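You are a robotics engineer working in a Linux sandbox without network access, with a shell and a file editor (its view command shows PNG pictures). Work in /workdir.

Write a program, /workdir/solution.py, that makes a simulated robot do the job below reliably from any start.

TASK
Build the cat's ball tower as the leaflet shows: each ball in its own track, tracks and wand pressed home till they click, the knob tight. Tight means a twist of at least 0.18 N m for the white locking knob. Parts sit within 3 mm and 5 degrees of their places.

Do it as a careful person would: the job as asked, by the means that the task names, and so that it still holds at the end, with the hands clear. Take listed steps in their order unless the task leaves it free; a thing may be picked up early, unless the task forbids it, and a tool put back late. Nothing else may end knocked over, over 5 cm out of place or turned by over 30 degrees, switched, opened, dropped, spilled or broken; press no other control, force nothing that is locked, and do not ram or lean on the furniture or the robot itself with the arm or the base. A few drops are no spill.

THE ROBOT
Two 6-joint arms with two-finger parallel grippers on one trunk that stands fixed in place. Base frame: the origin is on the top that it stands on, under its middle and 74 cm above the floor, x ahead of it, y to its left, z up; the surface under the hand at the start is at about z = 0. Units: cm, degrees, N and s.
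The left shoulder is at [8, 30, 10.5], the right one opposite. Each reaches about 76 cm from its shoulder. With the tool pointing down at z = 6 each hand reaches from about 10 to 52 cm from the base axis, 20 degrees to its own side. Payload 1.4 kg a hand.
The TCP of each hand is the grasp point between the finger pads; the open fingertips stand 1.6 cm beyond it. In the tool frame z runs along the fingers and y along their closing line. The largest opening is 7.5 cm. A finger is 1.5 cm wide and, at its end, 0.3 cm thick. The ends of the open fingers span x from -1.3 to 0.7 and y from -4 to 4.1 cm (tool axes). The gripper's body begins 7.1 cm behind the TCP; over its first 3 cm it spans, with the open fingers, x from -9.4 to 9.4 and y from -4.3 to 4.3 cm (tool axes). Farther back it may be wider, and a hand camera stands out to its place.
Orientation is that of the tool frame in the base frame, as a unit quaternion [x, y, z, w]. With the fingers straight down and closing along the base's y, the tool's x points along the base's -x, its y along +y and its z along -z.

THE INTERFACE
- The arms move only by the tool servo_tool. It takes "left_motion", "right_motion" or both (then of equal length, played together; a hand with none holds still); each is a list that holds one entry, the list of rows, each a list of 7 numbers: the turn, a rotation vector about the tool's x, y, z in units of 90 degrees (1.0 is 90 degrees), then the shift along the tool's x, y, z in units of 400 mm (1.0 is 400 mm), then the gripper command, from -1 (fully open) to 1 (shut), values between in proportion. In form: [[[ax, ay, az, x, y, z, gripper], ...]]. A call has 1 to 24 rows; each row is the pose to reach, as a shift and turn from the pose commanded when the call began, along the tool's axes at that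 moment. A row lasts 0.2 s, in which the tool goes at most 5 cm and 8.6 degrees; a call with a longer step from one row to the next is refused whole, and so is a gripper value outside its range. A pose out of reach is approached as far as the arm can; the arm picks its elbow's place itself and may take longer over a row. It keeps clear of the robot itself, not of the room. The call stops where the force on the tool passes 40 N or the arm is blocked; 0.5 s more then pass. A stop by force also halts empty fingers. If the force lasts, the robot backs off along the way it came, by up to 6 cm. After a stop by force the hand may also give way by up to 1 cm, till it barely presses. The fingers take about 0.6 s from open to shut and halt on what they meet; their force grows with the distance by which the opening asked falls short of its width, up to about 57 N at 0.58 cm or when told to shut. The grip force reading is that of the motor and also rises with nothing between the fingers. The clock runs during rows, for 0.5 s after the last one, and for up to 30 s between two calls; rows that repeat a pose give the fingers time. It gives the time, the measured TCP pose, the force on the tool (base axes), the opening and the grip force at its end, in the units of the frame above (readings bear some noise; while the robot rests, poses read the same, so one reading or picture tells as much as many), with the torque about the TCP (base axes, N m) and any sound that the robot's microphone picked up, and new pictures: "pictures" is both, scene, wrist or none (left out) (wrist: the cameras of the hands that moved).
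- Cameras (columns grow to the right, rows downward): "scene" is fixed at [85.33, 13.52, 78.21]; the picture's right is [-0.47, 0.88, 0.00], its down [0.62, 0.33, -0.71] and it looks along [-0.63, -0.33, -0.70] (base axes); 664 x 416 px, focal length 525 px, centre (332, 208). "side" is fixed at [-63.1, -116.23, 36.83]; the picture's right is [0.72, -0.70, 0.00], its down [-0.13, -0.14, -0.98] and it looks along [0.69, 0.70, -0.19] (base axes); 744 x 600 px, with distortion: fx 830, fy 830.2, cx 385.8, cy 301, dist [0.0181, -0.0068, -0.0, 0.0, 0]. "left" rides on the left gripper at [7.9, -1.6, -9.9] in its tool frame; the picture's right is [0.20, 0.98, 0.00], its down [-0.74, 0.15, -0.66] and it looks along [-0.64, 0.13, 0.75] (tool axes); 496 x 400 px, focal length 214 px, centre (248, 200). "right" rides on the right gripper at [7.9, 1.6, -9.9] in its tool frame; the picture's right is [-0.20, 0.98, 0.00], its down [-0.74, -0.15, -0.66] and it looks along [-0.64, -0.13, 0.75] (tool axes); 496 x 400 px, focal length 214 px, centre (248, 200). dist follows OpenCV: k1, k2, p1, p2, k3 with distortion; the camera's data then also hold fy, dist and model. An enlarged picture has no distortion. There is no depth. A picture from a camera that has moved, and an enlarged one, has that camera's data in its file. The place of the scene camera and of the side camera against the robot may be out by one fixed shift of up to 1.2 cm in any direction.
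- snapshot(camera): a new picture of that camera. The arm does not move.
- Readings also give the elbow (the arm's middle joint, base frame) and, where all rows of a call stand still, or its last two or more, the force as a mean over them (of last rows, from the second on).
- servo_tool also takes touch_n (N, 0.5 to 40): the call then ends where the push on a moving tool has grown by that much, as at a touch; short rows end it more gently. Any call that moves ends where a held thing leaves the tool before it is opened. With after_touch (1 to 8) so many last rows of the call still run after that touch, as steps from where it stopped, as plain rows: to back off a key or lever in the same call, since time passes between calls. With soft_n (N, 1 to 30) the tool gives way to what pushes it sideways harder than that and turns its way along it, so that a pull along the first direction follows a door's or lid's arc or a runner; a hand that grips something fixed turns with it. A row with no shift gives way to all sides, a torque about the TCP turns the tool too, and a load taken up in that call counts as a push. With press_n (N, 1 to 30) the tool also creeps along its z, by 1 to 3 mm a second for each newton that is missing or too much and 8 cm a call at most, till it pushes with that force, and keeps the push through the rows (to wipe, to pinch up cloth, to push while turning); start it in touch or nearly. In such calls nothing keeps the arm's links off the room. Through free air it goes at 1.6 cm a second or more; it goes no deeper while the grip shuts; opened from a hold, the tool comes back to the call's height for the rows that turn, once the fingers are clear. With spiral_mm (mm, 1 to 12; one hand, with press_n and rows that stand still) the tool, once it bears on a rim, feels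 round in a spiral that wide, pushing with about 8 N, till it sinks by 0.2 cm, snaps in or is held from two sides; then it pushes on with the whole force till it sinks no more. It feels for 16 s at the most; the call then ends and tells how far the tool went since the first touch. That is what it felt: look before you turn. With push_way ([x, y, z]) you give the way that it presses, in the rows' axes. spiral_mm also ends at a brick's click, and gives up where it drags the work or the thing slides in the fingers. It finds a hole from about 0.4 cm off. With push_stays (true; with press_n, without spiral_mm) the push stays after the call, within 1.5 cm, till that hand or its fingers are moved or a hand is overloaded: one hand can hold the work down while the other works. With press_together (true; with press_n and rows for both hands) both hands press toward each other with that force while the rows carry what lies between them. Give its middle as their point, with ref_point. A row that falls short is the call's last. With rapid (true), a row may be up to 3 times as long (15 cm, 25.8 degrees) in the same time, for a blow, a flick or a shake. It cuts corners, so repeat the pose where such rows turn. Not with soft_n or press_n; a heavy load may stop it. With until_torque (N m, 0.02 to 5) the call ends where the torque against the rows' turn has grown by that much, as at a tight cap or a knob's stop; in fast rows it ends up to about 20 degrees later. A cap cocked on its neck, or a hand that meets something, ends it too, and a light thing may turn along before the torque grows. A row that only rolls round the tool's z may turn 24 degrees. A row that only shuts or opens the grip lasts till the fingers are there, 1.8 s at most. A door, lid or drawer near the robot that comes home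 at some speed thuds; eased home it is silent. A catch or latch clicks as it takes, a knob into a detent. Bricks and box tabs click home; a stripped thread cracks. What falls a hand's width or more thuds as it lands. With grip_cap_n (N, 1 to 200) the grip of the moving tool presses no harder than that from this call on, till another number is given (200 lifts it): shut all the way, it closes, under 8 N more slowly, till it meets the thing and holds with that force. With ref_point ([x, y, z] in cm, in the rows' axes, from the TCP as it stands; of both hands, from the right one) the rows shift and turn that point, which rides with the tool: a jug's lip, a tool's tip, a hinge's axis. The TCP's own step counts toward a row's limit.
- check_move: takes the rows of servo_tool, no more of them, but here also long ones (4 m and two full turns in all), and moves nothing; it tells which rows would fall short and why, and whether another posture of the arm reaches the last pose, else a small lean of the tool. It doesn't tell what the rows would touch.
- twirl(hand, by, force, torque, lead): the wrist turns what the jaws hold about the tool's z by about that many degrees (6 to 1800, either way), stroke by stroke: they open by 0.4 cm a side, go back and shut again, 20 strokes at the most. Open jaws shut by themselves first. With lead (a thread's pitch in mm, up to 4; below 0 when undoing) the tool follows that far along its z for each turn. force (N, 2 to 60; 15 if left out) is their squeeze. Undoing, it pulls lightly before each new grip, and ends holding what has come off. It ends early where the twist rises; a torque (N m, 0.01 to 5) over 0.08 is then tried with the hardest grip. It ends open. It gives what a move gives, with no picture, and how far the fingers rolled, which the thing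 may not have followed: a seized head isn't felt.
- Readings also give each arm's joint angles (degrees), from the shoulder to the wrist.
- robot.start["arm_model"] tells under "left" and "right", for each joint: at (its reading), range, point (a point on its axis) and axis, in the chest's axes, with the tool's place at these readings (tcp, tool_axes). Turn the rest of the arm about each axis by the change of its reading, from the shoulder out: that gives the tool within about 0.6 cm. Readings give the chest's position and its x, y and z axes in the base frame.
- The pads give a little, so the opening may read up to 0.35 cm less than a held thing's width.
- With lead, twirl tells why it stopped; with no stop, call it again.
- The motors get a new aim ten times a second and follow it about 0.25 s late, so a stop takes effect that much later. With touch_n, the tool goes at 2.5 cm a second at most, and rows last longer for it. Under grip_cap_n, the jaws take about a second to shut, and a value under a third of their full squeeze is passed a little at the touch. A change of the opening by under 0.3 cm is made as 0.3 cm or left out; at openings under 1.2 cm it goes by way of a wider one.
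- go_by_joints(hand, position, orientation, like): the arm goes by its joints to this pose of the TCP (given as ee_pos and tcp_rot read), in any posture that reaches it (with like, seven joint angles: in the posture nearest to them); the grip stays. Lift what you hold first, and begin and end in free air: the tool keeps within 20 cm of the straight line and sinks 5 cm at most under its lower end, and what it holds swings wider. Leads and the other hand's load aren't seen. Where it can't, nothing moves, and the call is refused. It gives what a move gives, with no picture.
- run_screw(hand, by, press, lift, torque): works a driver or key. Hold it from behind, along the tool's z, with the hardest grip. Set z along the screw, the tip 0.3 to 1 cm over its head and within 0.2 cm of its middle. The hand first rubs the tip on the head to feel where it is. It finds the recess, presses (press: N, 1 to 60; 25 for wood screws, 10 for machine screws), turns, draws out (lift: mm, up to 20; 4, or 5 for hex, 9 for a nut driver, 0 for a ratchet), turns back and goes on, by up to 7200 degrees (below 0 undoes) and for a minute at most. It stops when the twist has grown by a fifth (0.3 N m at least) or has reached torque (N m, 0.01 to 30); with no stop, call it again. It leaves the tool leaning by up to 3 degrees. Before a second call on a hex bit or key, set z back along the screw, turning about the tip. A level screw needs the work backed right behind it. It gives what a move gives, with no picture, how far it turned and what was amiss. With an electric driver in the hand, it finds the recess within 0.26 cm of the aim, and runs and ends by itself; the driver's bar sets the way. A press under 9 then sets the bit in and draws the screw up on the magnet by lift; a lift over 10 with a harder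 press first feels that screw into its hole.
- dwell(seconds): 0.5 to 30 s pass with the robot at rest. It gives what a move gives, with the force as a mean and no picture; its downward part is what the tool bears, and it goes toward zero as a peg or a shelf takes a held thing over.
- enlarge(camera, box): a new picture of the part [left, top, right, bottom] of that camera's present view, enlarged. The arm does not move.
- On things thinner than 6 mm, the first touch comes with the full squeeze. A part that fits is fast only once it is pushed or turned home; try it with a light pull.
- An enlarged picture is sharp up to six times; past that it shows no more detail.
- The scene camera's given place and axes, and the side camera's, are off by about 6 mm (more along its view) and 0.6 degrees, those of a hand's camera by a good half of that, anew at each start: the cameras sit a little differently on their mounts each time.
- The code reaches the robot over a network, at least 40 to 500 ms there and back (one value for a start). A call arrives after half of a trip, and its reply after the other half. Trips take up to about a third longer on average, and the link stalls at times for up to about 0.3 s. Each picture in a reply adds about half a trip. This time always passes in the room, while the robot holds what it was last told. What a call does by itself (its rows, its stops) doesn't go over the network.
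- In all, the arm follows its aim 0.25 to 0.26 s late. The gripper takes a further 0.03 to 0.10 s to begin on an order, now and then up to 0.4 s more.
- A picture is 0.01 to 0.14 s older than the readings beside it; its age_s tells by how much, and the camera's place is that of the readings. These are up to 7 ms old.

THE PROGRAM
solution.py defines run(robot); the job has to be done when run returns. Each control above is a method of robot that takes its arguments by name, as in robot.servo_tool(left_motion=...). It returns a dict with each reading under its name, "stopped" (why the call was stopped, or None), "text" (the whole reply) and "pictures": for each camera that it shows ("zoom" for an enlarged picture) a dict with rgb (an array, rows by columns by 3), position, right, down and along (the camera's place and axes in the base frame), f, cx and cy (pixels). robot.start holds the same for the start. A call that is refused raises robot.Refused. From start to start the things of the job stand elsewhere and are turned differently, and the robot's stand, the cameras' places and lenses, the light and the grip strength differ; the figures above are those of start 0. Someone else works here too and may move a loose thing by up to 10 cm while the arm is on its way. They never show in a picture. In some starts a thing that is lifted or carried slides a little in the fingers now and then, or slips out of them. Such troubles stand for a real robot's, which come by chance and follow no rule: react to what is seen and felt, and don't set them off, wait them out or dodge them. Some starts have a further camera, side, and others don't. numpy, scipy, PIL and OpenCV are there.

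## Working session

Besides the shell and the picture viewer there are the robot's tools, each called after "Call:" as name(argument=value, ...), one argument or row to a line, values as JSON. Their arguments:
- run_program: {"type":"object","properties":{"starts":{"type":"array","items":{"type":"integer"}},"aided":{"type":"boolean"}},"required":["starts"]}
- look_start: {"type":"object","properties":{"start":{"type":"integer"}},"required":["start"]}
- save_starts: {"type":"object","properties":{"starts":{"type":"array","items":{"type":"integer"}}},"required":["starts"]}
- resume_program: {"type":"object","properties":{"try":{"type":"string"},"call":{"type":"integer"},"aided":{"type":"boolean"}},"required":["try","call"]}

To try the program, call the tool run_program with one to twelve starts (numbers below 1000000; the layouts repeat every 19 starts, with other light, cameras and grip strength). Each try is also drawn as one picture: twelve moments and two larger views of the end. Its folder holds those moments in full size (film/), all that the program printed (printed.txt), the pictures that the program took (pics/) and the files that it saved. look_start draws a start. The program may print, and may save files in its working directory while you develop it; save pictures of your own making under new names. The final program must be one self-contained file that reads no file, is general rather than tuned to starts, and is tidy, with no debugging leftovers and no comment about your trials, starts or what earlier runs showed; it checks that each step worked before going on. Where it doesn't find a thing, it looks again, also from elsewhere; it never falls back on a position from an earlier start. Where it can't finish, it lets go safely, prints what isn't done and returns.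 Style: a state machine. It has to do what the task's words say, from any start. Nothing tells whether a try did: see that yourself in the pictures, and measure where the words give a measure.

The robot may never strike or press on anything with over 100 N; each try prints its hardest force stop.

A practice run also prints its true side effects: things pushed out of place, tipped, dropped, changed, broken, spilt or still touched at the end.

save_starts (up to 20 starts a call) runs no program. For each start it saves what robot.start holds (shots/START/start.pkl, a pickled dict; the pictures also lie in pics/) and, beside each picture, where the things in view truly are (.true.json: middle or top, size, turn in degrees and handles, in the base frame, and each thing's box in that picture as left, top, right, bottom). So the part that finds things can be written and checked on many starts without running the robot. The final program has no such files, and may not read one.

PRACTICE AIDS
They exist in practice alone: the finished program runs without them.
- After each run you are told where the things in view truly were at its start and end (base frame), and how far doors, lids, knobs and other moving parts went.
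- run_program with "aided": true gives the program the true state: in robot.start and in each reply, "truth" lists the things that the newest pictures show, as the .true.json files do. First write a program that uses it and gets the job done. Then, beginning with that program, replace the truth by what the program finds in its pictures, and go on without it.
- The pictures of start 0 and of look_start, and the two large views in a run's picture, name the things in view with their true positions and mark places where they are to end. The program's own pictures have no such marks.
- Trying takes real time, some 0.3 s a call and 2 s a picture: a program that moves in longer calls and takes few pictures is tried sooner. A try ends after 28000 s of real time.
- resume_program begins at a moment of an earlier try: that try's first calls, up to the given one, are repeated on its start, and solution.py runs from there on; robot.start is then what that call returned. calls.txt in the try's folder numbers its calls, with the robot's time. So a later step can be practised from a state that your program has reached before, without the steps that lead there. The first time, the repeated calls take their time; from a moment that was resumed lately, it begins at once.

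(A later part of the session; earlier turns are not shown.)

```bash
cd /workdir; ls; ls dev; wc -l dev/p*.py; cat runs/028_start103/say.txt | head -150
```

```text
__pycache__
dev
mont.py
pics
runs
shots
solution.py
start0
an1.py
ba0.py
ba1.py
ba2.py
bands.py
cal.py
cs.py
e1.py
e2.py
e3.py
feas.py
feas2.py
fing.py
fing2.py
fit0.py
fr.py
geo.py
kf.py
lag.py
lib0.py
mk.sh
mounts.pkl
old
p1_base.py
p2_arm.py
p3_vision.py
p4_arm.py
p5_job.py
pk.py
q.py
refit.py
reg.py
shf.py
showlog.py
stiff.py
sub.py
summ.sh
sup.py
t1.py
t2.py
t3.py
t4.py
util.py
views.pkl
views2.pkl
vis.py
wk.py
wz.py
x.py
x1.py
x2.py
x3.py
x4.py
x5.py
x6.py
x7.py
x8.py
x9.py
xcommon.py
xdebug.py
xlog.py
  158 dev/p1_base.py
   90 dev/p2_arm.py
  393 dev/p3_vision.py
  237 dev/p4_arm.py
  661 dev/p5_job.py
   12 dev/pk.py
 1551 total
0 STATE survey None right 0 0 t 0.0
  fit0 11 purple1 sup 0.67 col 0.98 seen 7.74 sd 0.03 0.23 [28.98 11.2   0.3 ] axis [-1.03  0.63] chg [ 0.33 -0.35  0.3 ]
  fit1 11 purple1 sup 0.68 col 0.99 seen 8.05 sd 0.02 0.20 [28.33 11.78 -0.19] axis [-0.01 -0.23] chg [ 0.66  0.23 -0.19]
  fit2 11 purple1 sup 0.70 col 0.99 seen 7.20 sd 0.02 0.14 [27.93 11.49 -0.11] axis [ 0.46 -0.1 ] chg [ 0.27  0.93 -0.11]
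  fit3 11 teal1 sup 0.72 col 0.99 seen 6.32 sd 0.02 0.16 [25.5  37.23  0.52] axis [ 0.73 -0.29] chg [-0.35  0.73  0.12]
  fit4 11 teal1 sup 0.71 col 1.00 seen 9.03 sd 0.01 0.16 [25.43 37.17  0.49] axis [ 0.19 -0.27] chg [0.43 0.67 0.09]
  fit5 11 teal1 sup 0.69 col 1.00 seen 8.23 sd 0.01 0.18 [25.4  37.2   0.47] axis [-0.05 -0.64] chg [0.4  0.7  0.07]
  fit6 11 teal1 sup 0.75 col 1.00 seen 5.29 sd 0.02 0.17 [25.3  36.87  0.4 ] axis [ 0.1 -0.2] chg [ 0.3  -0.48 -0.  ]
  fit7 11 orange1 sup 0.72 col 0.91 seen 6.91 sd 0.11 0.29 [ 30.77 -10.47   0.78] axis [-0.93  0.97] chg [0.55 0.46 0.38]
  fit8 11 orange1 sup 0.66 col 0.95 seen 5.83 sd 0.12 0.31 [ 31.   -10.58   0.5 ] axis [-0.91  0.81] chg [ 0.79 -0.36  0.1 ]
  fit9 11 blue1 sup 0.80 col 1.00 seen 1.77 sd 0.16 0.60 [38.81 46.2  -0.04] axis [1.   0.09] chg [ 0.19  0.6  -0.44]
  fit10 11 blue1 sup 0.82 col 1.00 seen 0.97 sd 0.23 1.14 [38.45 45.7   0.09] axis [1.4  0.78] chg [ 0.98  0.1  -0.31]
  fit11 11 blue1 sup 0.78 col 0.94 seen 2.35 sd 0.11 0.65 [38.64 45.68 -0.04] axis [ 0.57 -0.1 ] chg [ 0.01  0.08 -0.44]
  fit12 11 blue1 sup 0.84 col 0.81 seen 2.42 sd 0.09 0.45 [38.68 45.3   0.25] axis [0.66 0.8 ] chg [ 0.64 -0.3  -0.15]
  fit13 11 green1 sup 0.87 col 0.99 seen 0.32 sd 0.30 0.30 [17.63 -7.55  0.5 ] axis [-0. -0.] chg [-0.1  -0.44  0.1 ]
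  fit14 11 red3 sup 0.54 col 0.26 seen 0.92 sd 0.35 0.30 [ 29.12 -13.25   0.96] axis [ 0.   -0.04] chg [ 0.19 -0.71  0.26]
  fit15 11 red3 sup 0.80 col 0.92 seen 1.11 sd 0.38 0.29 [ 35.33 -23.32   0.88] axis [ 0.03 -0.  ] chg [ 0.53 -1.32  0.18]
  fit16 22 purple1 sup 0.57 col 0.93 seen 5.29 sd 0.14 0.35 [27.25 11.42  0.56] axis [ 3.51 -3.11] chg [-0.42 -0.13  0.56]
  fit17 22 purple1 sup 0.49 col 0.90 seen 7.15 sd 0.09 0.26 [28.07  8.49 -0.82] axis [1.77 2.13] chg [ 2.37  0.87 -0.82]
  fit18 22 orange1 sup 0.54 col 0.96 seen 5.92 sd 0.07 0.44 [ 33.09 -11.83   1.46] axis [-4.79 -0.02] chg [-0.71 -0.18  1.06]
  fit19 22 orange1 sup 0.52 col 0.94 seen 5.97 sd 0.04 0.36 [ 31.95 -12.94   1.05] axis [-1.12  2.48] chg [-0.41 -0.57  0.65]
  fit20 22 orange1 sup 0.51 col 0.99 seen 7.77 sd 0.03 0.17 [ 31.4  -12.75  -0.38] axis [-0.23  3.39] chg [ 0.46  0.33 -0.78]
  fit21 22 yellow1 sup 0.89 col 1.00 seen 0.60 sd 0.07 0.30 [ 20.05 -16.79   0.63] axis [-0. -0.] chg [-0.01 -0.15  0.23]
  fit22 22 yellow1 sup 0.95 col 1.00 seen 0.60 sd 0.04 0.30 [ 19.09 -17.52   0.56] axis [ 0. -0.] chg [ 0.01 -0.11  0.16]
  fit23 22 pink1 sup 0.83 col 0.99 seen 0.49 sd 0.08 0.30 [ 20.02 -24.81   1.08] axis [-0.  0.] chg [-0.23  0.19  0.68]
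  fit24 22 pink1 sup 0.95 col 1.00 seen 0.48 sd 0.04 0.30 [ 19.11 -25.41   0.83] axis [-0. -0.] chg [-0.17 -0.02  0.43]
  fit25 22 green1 sup 0.70 col 0.97 seen 0.60 sd 0.10 0.30 [20.09 -8.71  0.16] axis [0. 0.] chg [ 0.04  0.15 -0.24]
  fit26 22 green1 sup 0.67 col 0.97 seen 0.60 sd 0.12 0.30 [19.19 -9.51 -0.19] axis [0. 0.] chg [ 0.1   0.32 -0.59]
  fit27 22 red3 sup 0.61 col 0.86 seen 1.24 sd 0.22 0.29 [ 40.1  -25.37   0.89] axis [0.09 0.27] chg [-1.23  0.23  0.19]
  fit28 22 red3 sup 0.48 col 0.78 seen 1.09 sd 0.17 0.28 [ 34.89 -25.85   0.55] axis [-0.05  0.08] chg [ 0.23 -0.11 -0.15]
22 STATE search None right 0 0 t 41.8
  fit29 25 white1 sup 0.54 col 1.00 seen 1.16 sd 0.04 0.27 [ 27.45 -25.22   0.5 ] axis [-0.02  0.  ] chg [-0.01  0.05  0.1 ]
25 STATE choose None right 0 0 t 52.3
25 STATE approach yellow ball right 2 -25 t 52.3
  fit30 27 yellow1 sup 0.90 col 0.98 seen 0.60 sd 0.02 0.30 [ 19.18 -16.77   0.44] axis [-0. -0.] chg [-0.05  0.03 -0.12]
  fit31 29 yellow1 sup 0.91 col 0.98 seen 0.60 sd 0.02 0.30 [ 19.2  -16.57   0.44] axis [-0.  0.] chg [-0.12  0.06  0.  ]
  fit32 31 yellow1 sup 0.71 col 0.96 seen 0.60 sd 0.02 0.30 [ 19.11 -16.34   0.38] axis [ 0. -0.] chg [-0.03 -0.1  -0.06]
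31 STATE grasp yellow ball right 2 -25 t 61.1
34 STATE carry_over yellow ball right 2 0 t 67.3
  fit33 36 yellow1 sup 0.83 col 0.98 seen 0.36 sd 0.02 0.10 [25.19  5.76  8.01] axis [-0.49 -0.4 ] chg [ 0.1   0.14 -0.23]
  fit34 36 purple1 sup 0.47 col 0.96 seen 5.41 sd 0.01 0.10 [29.71 10.73  0.22] axis [-2.14  1.38] chg [ 1.51 -0.88  0.26]
   offset [-0.92  0.79  7.09] aim [0. 0.] [('yellow', [24.3, 6.3, 9.8], 1, -50.0), ('foot', [28.7, 11.6, 3.0], 0, 124.0)]
36 STATE align yellow ball right 2 0 t 71.7
  fit35 40 yellow1 sup 0.85 col 0.93 seen 0.36 sd 0.02 0.10 [26.03  4.83  3.54] axis [-0.16 -0.6 ] chg [-0.13 -0.16  0.35]
  fit36 40 purple1 sup 0.34 col 0.93 seen 5.02 sd 0.01 0.10 [29.68 10.91  0.24] axis [-1.    0.41] chg [0.19 0.04 0.02]
!! 40 align: the foot is not where it was
40 STATE search yellow ball right 2 0 t 78.1
  fit37 46 purple1 sup 0.73 col 1.00 seen 8.81 sd 0.00 0.07 [27.89 11.36 -0.03] axis [ 0.88 -0.33] chg [ 1.24 -1.14 -0.03]
46 STATE carry_over yellow ball right 2 0 t 95.8
  fit38 51 yellow1 sup 0.76 col 0.97 seen 0.36 sd 0.03 0.10 [23.51  5.75  8.3 ] axis [-0.12 -0.84] chg [-0.09 -0.04  0.09]
  fit39 51 purple1 sup 0.35 col 0.93 seen 4.45 sd 0.01 0.13 [29.94 10.61  0.22] axis [-0.57  0.08] chg [ 1.92 -0.71  0.19]
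!! 51 carry_over: the foot is not where it was
51 STATE search yellow ball right 2 0 t 113.0
  fit40 57 purple1 sup 0.72 col 1.00 seen 9.67 sd 0.00 0.07 [27.99 11.27  0.01] axis [ 0.31 -0.08] chg [ 1.34 -0.24  0.01]
57 STATE carry_over yellow ball right 2 0 t 130.2
  fit41 62 yellow1 sup 0.72 col 0.97 seen 0.36 sd 0.03 0.10 [23.56  5.88  8.56] axis [-0.53 -0.72] chg [-0.04 -0.03  0.14]
  fit42 62 purple1 sup 0.41 col 0.95 seen 4.75 sd 0.01 0.12 [30.02 10.76  0.16] axis [-1.22  0.67] chg [ 1.96 -0.5   0.15]
   offset [-2.89  0.92  7.71] aim [0. 0.] [('yellow', [22.5, 6.5, 10.3], 1, -48.0), ('foot', [28.7, 11.6, 3.0], 0, 124.0)]
!! 62 carry_over: the yellow ball is not yet over its seat
62 STATE carry_over yellow ball right 2 0 t 147.7
  fit43 64 yellow1 sup 0.80 col 0.97 seen 0.36 sd 0.02 0.10 [26.95  4.67  7.97] axis [-0.25 -0.12] chg [ 0.03  0.01 -0.09]
  fit44 64 purple1 sup 0.34 col 0.94 seen 5.88 sd 0.01 0.11 [29.82 10.38 -0.07] axis [-0.33  0.68] chg [-0.07 -0.45 -0.22]
!! 64 carry_over: the foot is not where it was
64 STATE search yellow ball right 2 0 t 150.7
  fit45 70 purple1 sup 0.71 col 1.00 seen 8.30 sd 0.00 0.07 [28.04 11.29  0.03] axis [ 0.12 -0.03] chg [ 0.41 -1.21  0.03]
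70 STATE carry_over yellow ball right 2 0 t 168.0
  fit46 75 yellow1 sup 0.72 col 0.98 seen 0.37 sd 0.03 0.10 [24.09  5.7   8.24] axis [-0.43 -0.76] chg [ 0.06  0.02 -0.12]
  fit47 75 purple1 sup 0.40 col 0.95 seen 4.73 sd 0.01 0.12 [30.03 10.73  0.16] axis [-1.45  0.8 ] chg [ 1.94 -0.54  0.14]
   offset [-2.36  0.75  7.39] aim [0. 0.] [('yellow', [22.9, 6.3, 10.0], 1, -48.0), ('foot', [28.7, 11.6, 3.0], 0, 124.0)]
75 STATE align yellow ball right 2 0 t 185.5
   SETTLE 78 align True calls 3 miss 0.28 within 0.12
  fit48 79 yellow1 sup 0.85 col 0.93 seen 0.36 sd 0.02 0.10 [26.19  4.52  3.25] axis [0.06 0.19] chg [-0.19 -0.16  0.32]
  fit49 79 purple1 sup 0.38 col 0.94 seen 5.04 sd 0.01 0.08 [29.47 10.87  0.1 ] axis [-2.04  1.66] chg [-0.41  0.06 -0.05]
   offset [ 0.28 -0.61  2.46] aim [0. 0.] [('yellow', [25.5, 5.3, 4.7], 1, -52.0), ('foot', [28.7, 11.6, 3.0], 0, 124.0)]
  fit50 83 yellow1 sup 0.84 col 0.93 seen 0.35 sd 0.02 0.10 [25.8   5.08  2.53] axis [0.09 0.07] chg [-0.02 -0.01  0.03]
  fit51 83 purple1 sup 0.36 col 0.92 seen 4.81 sd 0.01 0.10 [29.38 11.03  0.2 ] axis [-1.36  0.92] chg [ 0.12 -0.02  0.1 ]
!! 83 align: the foot is not where it was
83 STATE search yellow ball right 2 0 t 196.9
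  fit52 89 purple1 sup 0.74 col 1.00 seen 8.66 sd 0.00 0.07 [28.05 11.22  0.02] axis [0.11 0.05] chg [ 0.41 -1.28  0.02]
89 STATE carry_over yellow ball right 2 0 t 215.0
  fit53 94 yellow1 sup 0.85 col 0.98 seen 0.36 sd 0.03 0.10 [24.09  6.1   8.23] axis [-0.68 -1.46] chg [ 0.14  0.17 -0.28]
  fit54 94 purple1 sup 0.38 col 0.96 seen 5.17 sd 0.01 0.14 [30.01 10.74  0.15] axis [-1.15  0.6 ] chg [ 1.94 -0.49  0.14]
   offset [-2.38  1.17  7.38] aim [0. 0.] [('yellow', [22.9, 6.7, 10.0], 2, -48.0), ('foot', [28.7, 11.6, 3.0], 0, 124.0)]
!! 94 carry_over: the yellow ball is not yet over its seat
94 STATE carry_over yellow ball right 2 0 t 232.4
  fit55 96 yellow1 sup 0.82 col 0.98 seen 0.36 sd 0.02 0.10 [26.55  4.55  7.71] axis [0.46 0.64] chg [ 0.02 -0.02 -0.  ]
  fit56 96 purple1 sup 0.33 col 0.94 seen 5.75 sd 0.01 0.12 [29.81 10.39 -0.13] axis [-0.4   0.38] chg [-0.08 -0.41 -0.28]
!! 96 carry_over: the foot is not where it was
96 STATE search yellow ball right 2 0 t 235.3
  fit57 102 purple1 sup 0.72 col 1.00 seen 8.43 sd 0.00 0.07 [28.09 11.29  0.03] axis [0.09 0.  ] chg [ 0.46 -1.21  0.03]
102 STATE carry_over yellow ball right 2 0 t 252.4
  fit58 107 yellow1 sup 0.78 col 0.98 seen 0.36 sd 0.03 0.10 [24.73  5.87  8.72] axis [-0.26 -1.18] chg [ 0.02  0.01 -0.01]
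  fit59 107 purple1 sup 0.39 col 0.96 seen 5.53 sd 0.01 0.13 [30.01 10.75  0.03] axis [-1.2   0.28] chg [ 1.9  -0.53  0.02]
   offset [-1.72  0.96  7.99] aim [0. 0.] [('yellow', [23.6, 6.5, 10.5], 2, -48.0), ('foot', [28.7, 11.6, 3.0], 0, 124.0)]
107 STATE align yellow ball right 2 0 t 269.9
  fit60 111 yellow1 sup 0.87 col 0.93 seen 0.36 sd 0.02 0.10 [26.28  4.63  3.21] axis [ 0.08 -0.07] chg [-0.15 -0.13  0.29]
  fit61 111 purple1 sup 0.48 col 0.94 seen 5.05 sd 0.01 0.07 [29.58 10.75  0.13] axis [-1.94  1.74] chg [-0.31 -0.03  0.1 ]
   offset [ 0.27 -0.39  2.39] aim [0. 0.] [('yellow', [25.5, 5.4, 4.7], 1, -52.0), ('foot', [28.7, 11.6, 3.0], 0, 124.0)]
  fit62 115 yellow1 sup 0.83 col 0.93 seen 0.35 sd 0.02 0.10 [26.    5.03  2.35] axis [-0.08 -0.29] chg [-0.01 -0.04  0.01]
  fit63 115 purple1 sup 0.38 col 0.92 seen 4.80 sd 0.01 0.10 [29.44 11.03  0.16] axis [-1.61  0.87] chg [0.06 0.1  0.03]
   offset [ 0.07 -0.17  1.5 ] aim [0. 0.] [('yellow', [25.3, 5.7, 3.8], 1, -52.0), ('foot', [28.7, 11.6, 3.0], 0, 124.0)]
115 STATE lay_ball yellow ball right 2 0 t 281.1
116 STATE release yellow ball right 2 0 t 283.4
118 STATE verify yellow ball right 2 0 t 287.4
119 STATE choose yellow ball right 2 0 t 287.4
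121 STATE approach teal track left 0 0 t 298.2
  fit64 123 teal1 sup 0.72 col 1.00 seen 8.83 sd 0.00 0.07 [25.44 36.82  0.43] axis [ 0.2  -0.28] chg [-0.42 -0.8  -0.  ]
  fit65 125 teal1 sup 0.71 col 1.00 seen 8.21 sd 0.00 0.07 [25.36 36.91  0.4 ] axis [ 0.25 -0.25] chg [-0.63 -0.41 -0.03]
  fit66 127 teal1 sup 0.70 col 1.00 seen 7.20 sd 0.00 0.06 [25.36 36.89  0.42] axis [ 0.14 -0.07] chg [-1.42 -0.53  0.02]
127 STATE grasp teal track left 0 0 t 307.3
129 STATE carry_over teal track left 0 0 t 311.5
  fit67 131 teal1 sup 0.70 col 0.98 seen 6.42 sd 0.00 0.07 [28.84 10.78  8.3 ] axis [-0.35  0.69] chg [-0.09  0.02  0.04]
  fit68 131 purple1 sup 0.58 col 0.99 seen 0.86 sd 0.02 0.24 [28.09 11.27  0.15] axis [0.02 0.01] chg [-1.18  0.16 -0.01]
   offset [ 0.75 -0.5   3.25] aim [0. 0.] [('teal', [29.4, 11.1, 11.1], 1, -152.0), ('foot', [28.7, 11.6, 3.0], 0, 124.0)]
131 STATE align teal track left 0 0 t 316.6
  fit69 135 teal1 sup 0.69 col 0.98 seen 6.42 sd 0.00 0.07 [28.07 11.44  6.98] axis [ 0.13 -0.4 ] chg [-0.02  0.01  0.02]
  fit70 135 purple1 sup 0.58 col 0.97 seen 0.93 sd 0.01 0.25 [27.84 11.24  0.17] axis [ 0.06 -0.02] chg [-0.25 -0.04  0.02]
   offset [0.22 0.21 1.91] aim [0. 0.] [('teal', [28.8, 11.7, 9.7], 1, -152.0), ('foot', [28.7, 11.6, 3.0], 0, 124.0)]
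  fit71 137 teal1 sup 0.69 col 0.98 seen 6.43 sd 0.00 0.07 [27.93 11.21  6.49] axis [-0.19 -0.05] chg [ 0.   -0.02 -0.02]
  fit72 137 purple1 sup 0.58 col 0.96 seen 0.97 sd 0.01 0.24 [27.96 11.12  0.16] axis [ 0.01 -0.  ] chg [ 0.12 -0.11 -0.01]
   offset [-0.03  0.09  1.43] aim [0. 0.] [('teal', [28.6, 11.6, 9.2], 1, -152.0), ('foot', [28.7, 11.6, 3.0], 0, 124.0)]
137 STATE insert teal track left 0 0 t 324.1
  fit73 139 teal1 sup 0.70 col 0.98 seen 6.43 sd 0.00 0.06 [27.88 11.11  5.78] axis [-0.15  0.19] chg [-0.02 -0.    0.03]
  fit74 139 purple1 sup 0.58 col 0.96 seen 1.00 sd 0.01 0.24 [27.95 11.12  0.11] axis [ 0.03 -0.01] chg [-0.02 -0.   -0.05]
   offset [-0.07 -0.01  0.77] aim [0. 0.] [('teal', [28.6, 11.5, 8.6], 1, -153.0), ('foot', [28.7, 11.6, 3.0], 0, 125.0)]
   SETTLE 142 insert True calls 3 miss 0.33 within 0.10
  fit75 144 teal1 sup 0.70 col 0.98 seen 6.44 sd 0.00 0.06 [28.   11.18  5.35] axis [-0.38 -0.09] chg [ 0.03 -0.01 -0.03]
  fit76 144 purple1 sup 0.60 col 0.95 seen 1.00 sd 0.01 0.24 [27.99 11.17  0.07] axis [0.03 0.  ] chg [ 0.04  0.05 -0.04]
   offset [0.02 0.01 0.38] aim [0.03 0.03] [('teal', [28.6, 11.5, 8.2], 1, -153.0), ('foot', [28.7, 11.6, 3.0], 0, 125.0)]
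144 STATE press_home teal track left 0 0 t 335.1
145    call {} [0.05 0.1  0.11] [-0.28 -0.13] F [-0.3  0.4  4.6] M [0.07 0.05 0.16] gap 4.09  [('teal', [28.6, 11.6, 7.9], 1, -153.0), ('foot', [28.7, 11.6, 3.0], 0, 125.0)]
146    call {} [0.01 0.06 0.12] [-0.28 -0.13] F [0.3 0.5 2.1] M [-0.02  0.12  0.03] gap 4.09  [('teal', [28.6, 11.6, 7.9], 1, -153.0), ('foot', [28.7, 11.6, 3.0], 0, 125.0)]
147    call {} [0.02 0.06 0.1 ] [-0.28 -0.13] F [ 1.6 -1.7  4.8] M [0.01 0.18 0.03] gap 4.09  [('teal', [28.6, 11.6, 7.9], 1, -153.0), ('foot', [28.7, 11.6, 3.0], 0, 125.0)]
148    call {} [0.04 0.07 0.06] [-0.28 -0.13] F [ 1.2 -0.7  7.1] M [-0.04  0.27  0.05] gap 4.09  [('teal', [28.6, 11.6, 7.9], 1, -153.0), ('foot', [28.7, 11.6, 3.0], 0, 125.0)]
149    call {} [ 0.02  0.05 -0.02] [-0.13 -0.06] F [-0.4  0.9  9.2] M [-0.19  0.24  0.07] gap 4.09  [('teal', [28.6, 11.5, 7.8], 1, -153.0), ('foot', [28.7, 11.6, 3.0], 0, 125.0)]
150    call {} [ 0.02  0.05 -0.05] [-0.13 -0.06] F [ 1.8 -1.1 13.2] M [-0.12  0.25  0.04] gap 4.09  [('teal', [28.6, 11.5, 7.8], 1, -153.0), ('foot', [28.7, 11.6, 3.0], 0, 125.0)]
151    call {} [ 0.04  0.05 -0.1 ] [-0.13 -0.06] F [ 1.  -0.3 17.2] M [-0.12  0.24  0.05] gap 4.09  [('teal', [28.6, 11.6, 7.8], 1, -153.0), ('foot', [28.7, 11.6, 3.0], 0, 125.0)]
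152    call {} [ 0.04  0.03 -0.18] [-0.05  0.16] F [ 2.4 -0.9 20.1] M [-0.09  0.56  0.03] gap 4.09 heard: snap [('teal', [28.7, 11.6, 7.7], 0, -153.0), ('foot', [28.7, 11.6, 3.0], 0, 125.0)]
153    call {} [ 0.02  0.05 -0.02] [0.03 0.38] F [ 0.7 -0.7  1.9] M [-0.15  0.34  0.07] gap 4.09  [('teal', [28.7, 11.6, 7.7], 0, -153.0), ('foot', [28.7, 11.6, 3.0], 0, 125.0)]
153 STATE release teal track left 0 0 t 349.6
155 STATE verify teal track left 0 0 t 352.8
  fit77 156 teal1 sup 0.72 col 0.99 seen 7.44 sd 0.00 0.06 [27.94 11.24  5.  ] axis [0.53 0.35] chg [-0.05  0.07  0.03]
  fit78 156 purple1 sup 0.56 col 0.94 seen 1.50 sd 0.01 0.24 [27.9  11.2   0.13] axis [ 0.07 -0.03] chg [-0.09  0.03  0.06]
156 STATE choose teal track left 0 0 t 352.8
158 STATE approach pink ball right 4 -50 t 361.3
  fit79 160 pink1 sup 0.93 col 0.99 seen 0.60 sd 0.02 0.30 [ 18.37 -24.98   0.37] axis [ 0. -0.] chg [ 0.09 -0.1  -0.46]
  fit80 162 pink1 sup 0.86 col 0.99 seen 0.60 sd 0.02 0.30 [ 18.46 -24.72   0.38] axis [-0.  0.] chg [-0.05  0.12  0.01]
  fit81 164 pink1 sup 0.60 col 0.98 seen 0.60 sd 0.02 0.30 [ 18.48 -24.41   0.35] axis [-0.  0.] chg [-0.11  0.17 -0.03]
164 STATE grasp pink ball right 4 -50 t 371.6
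168 STATE carry_over pink ball right 4 0 t 379.0
```

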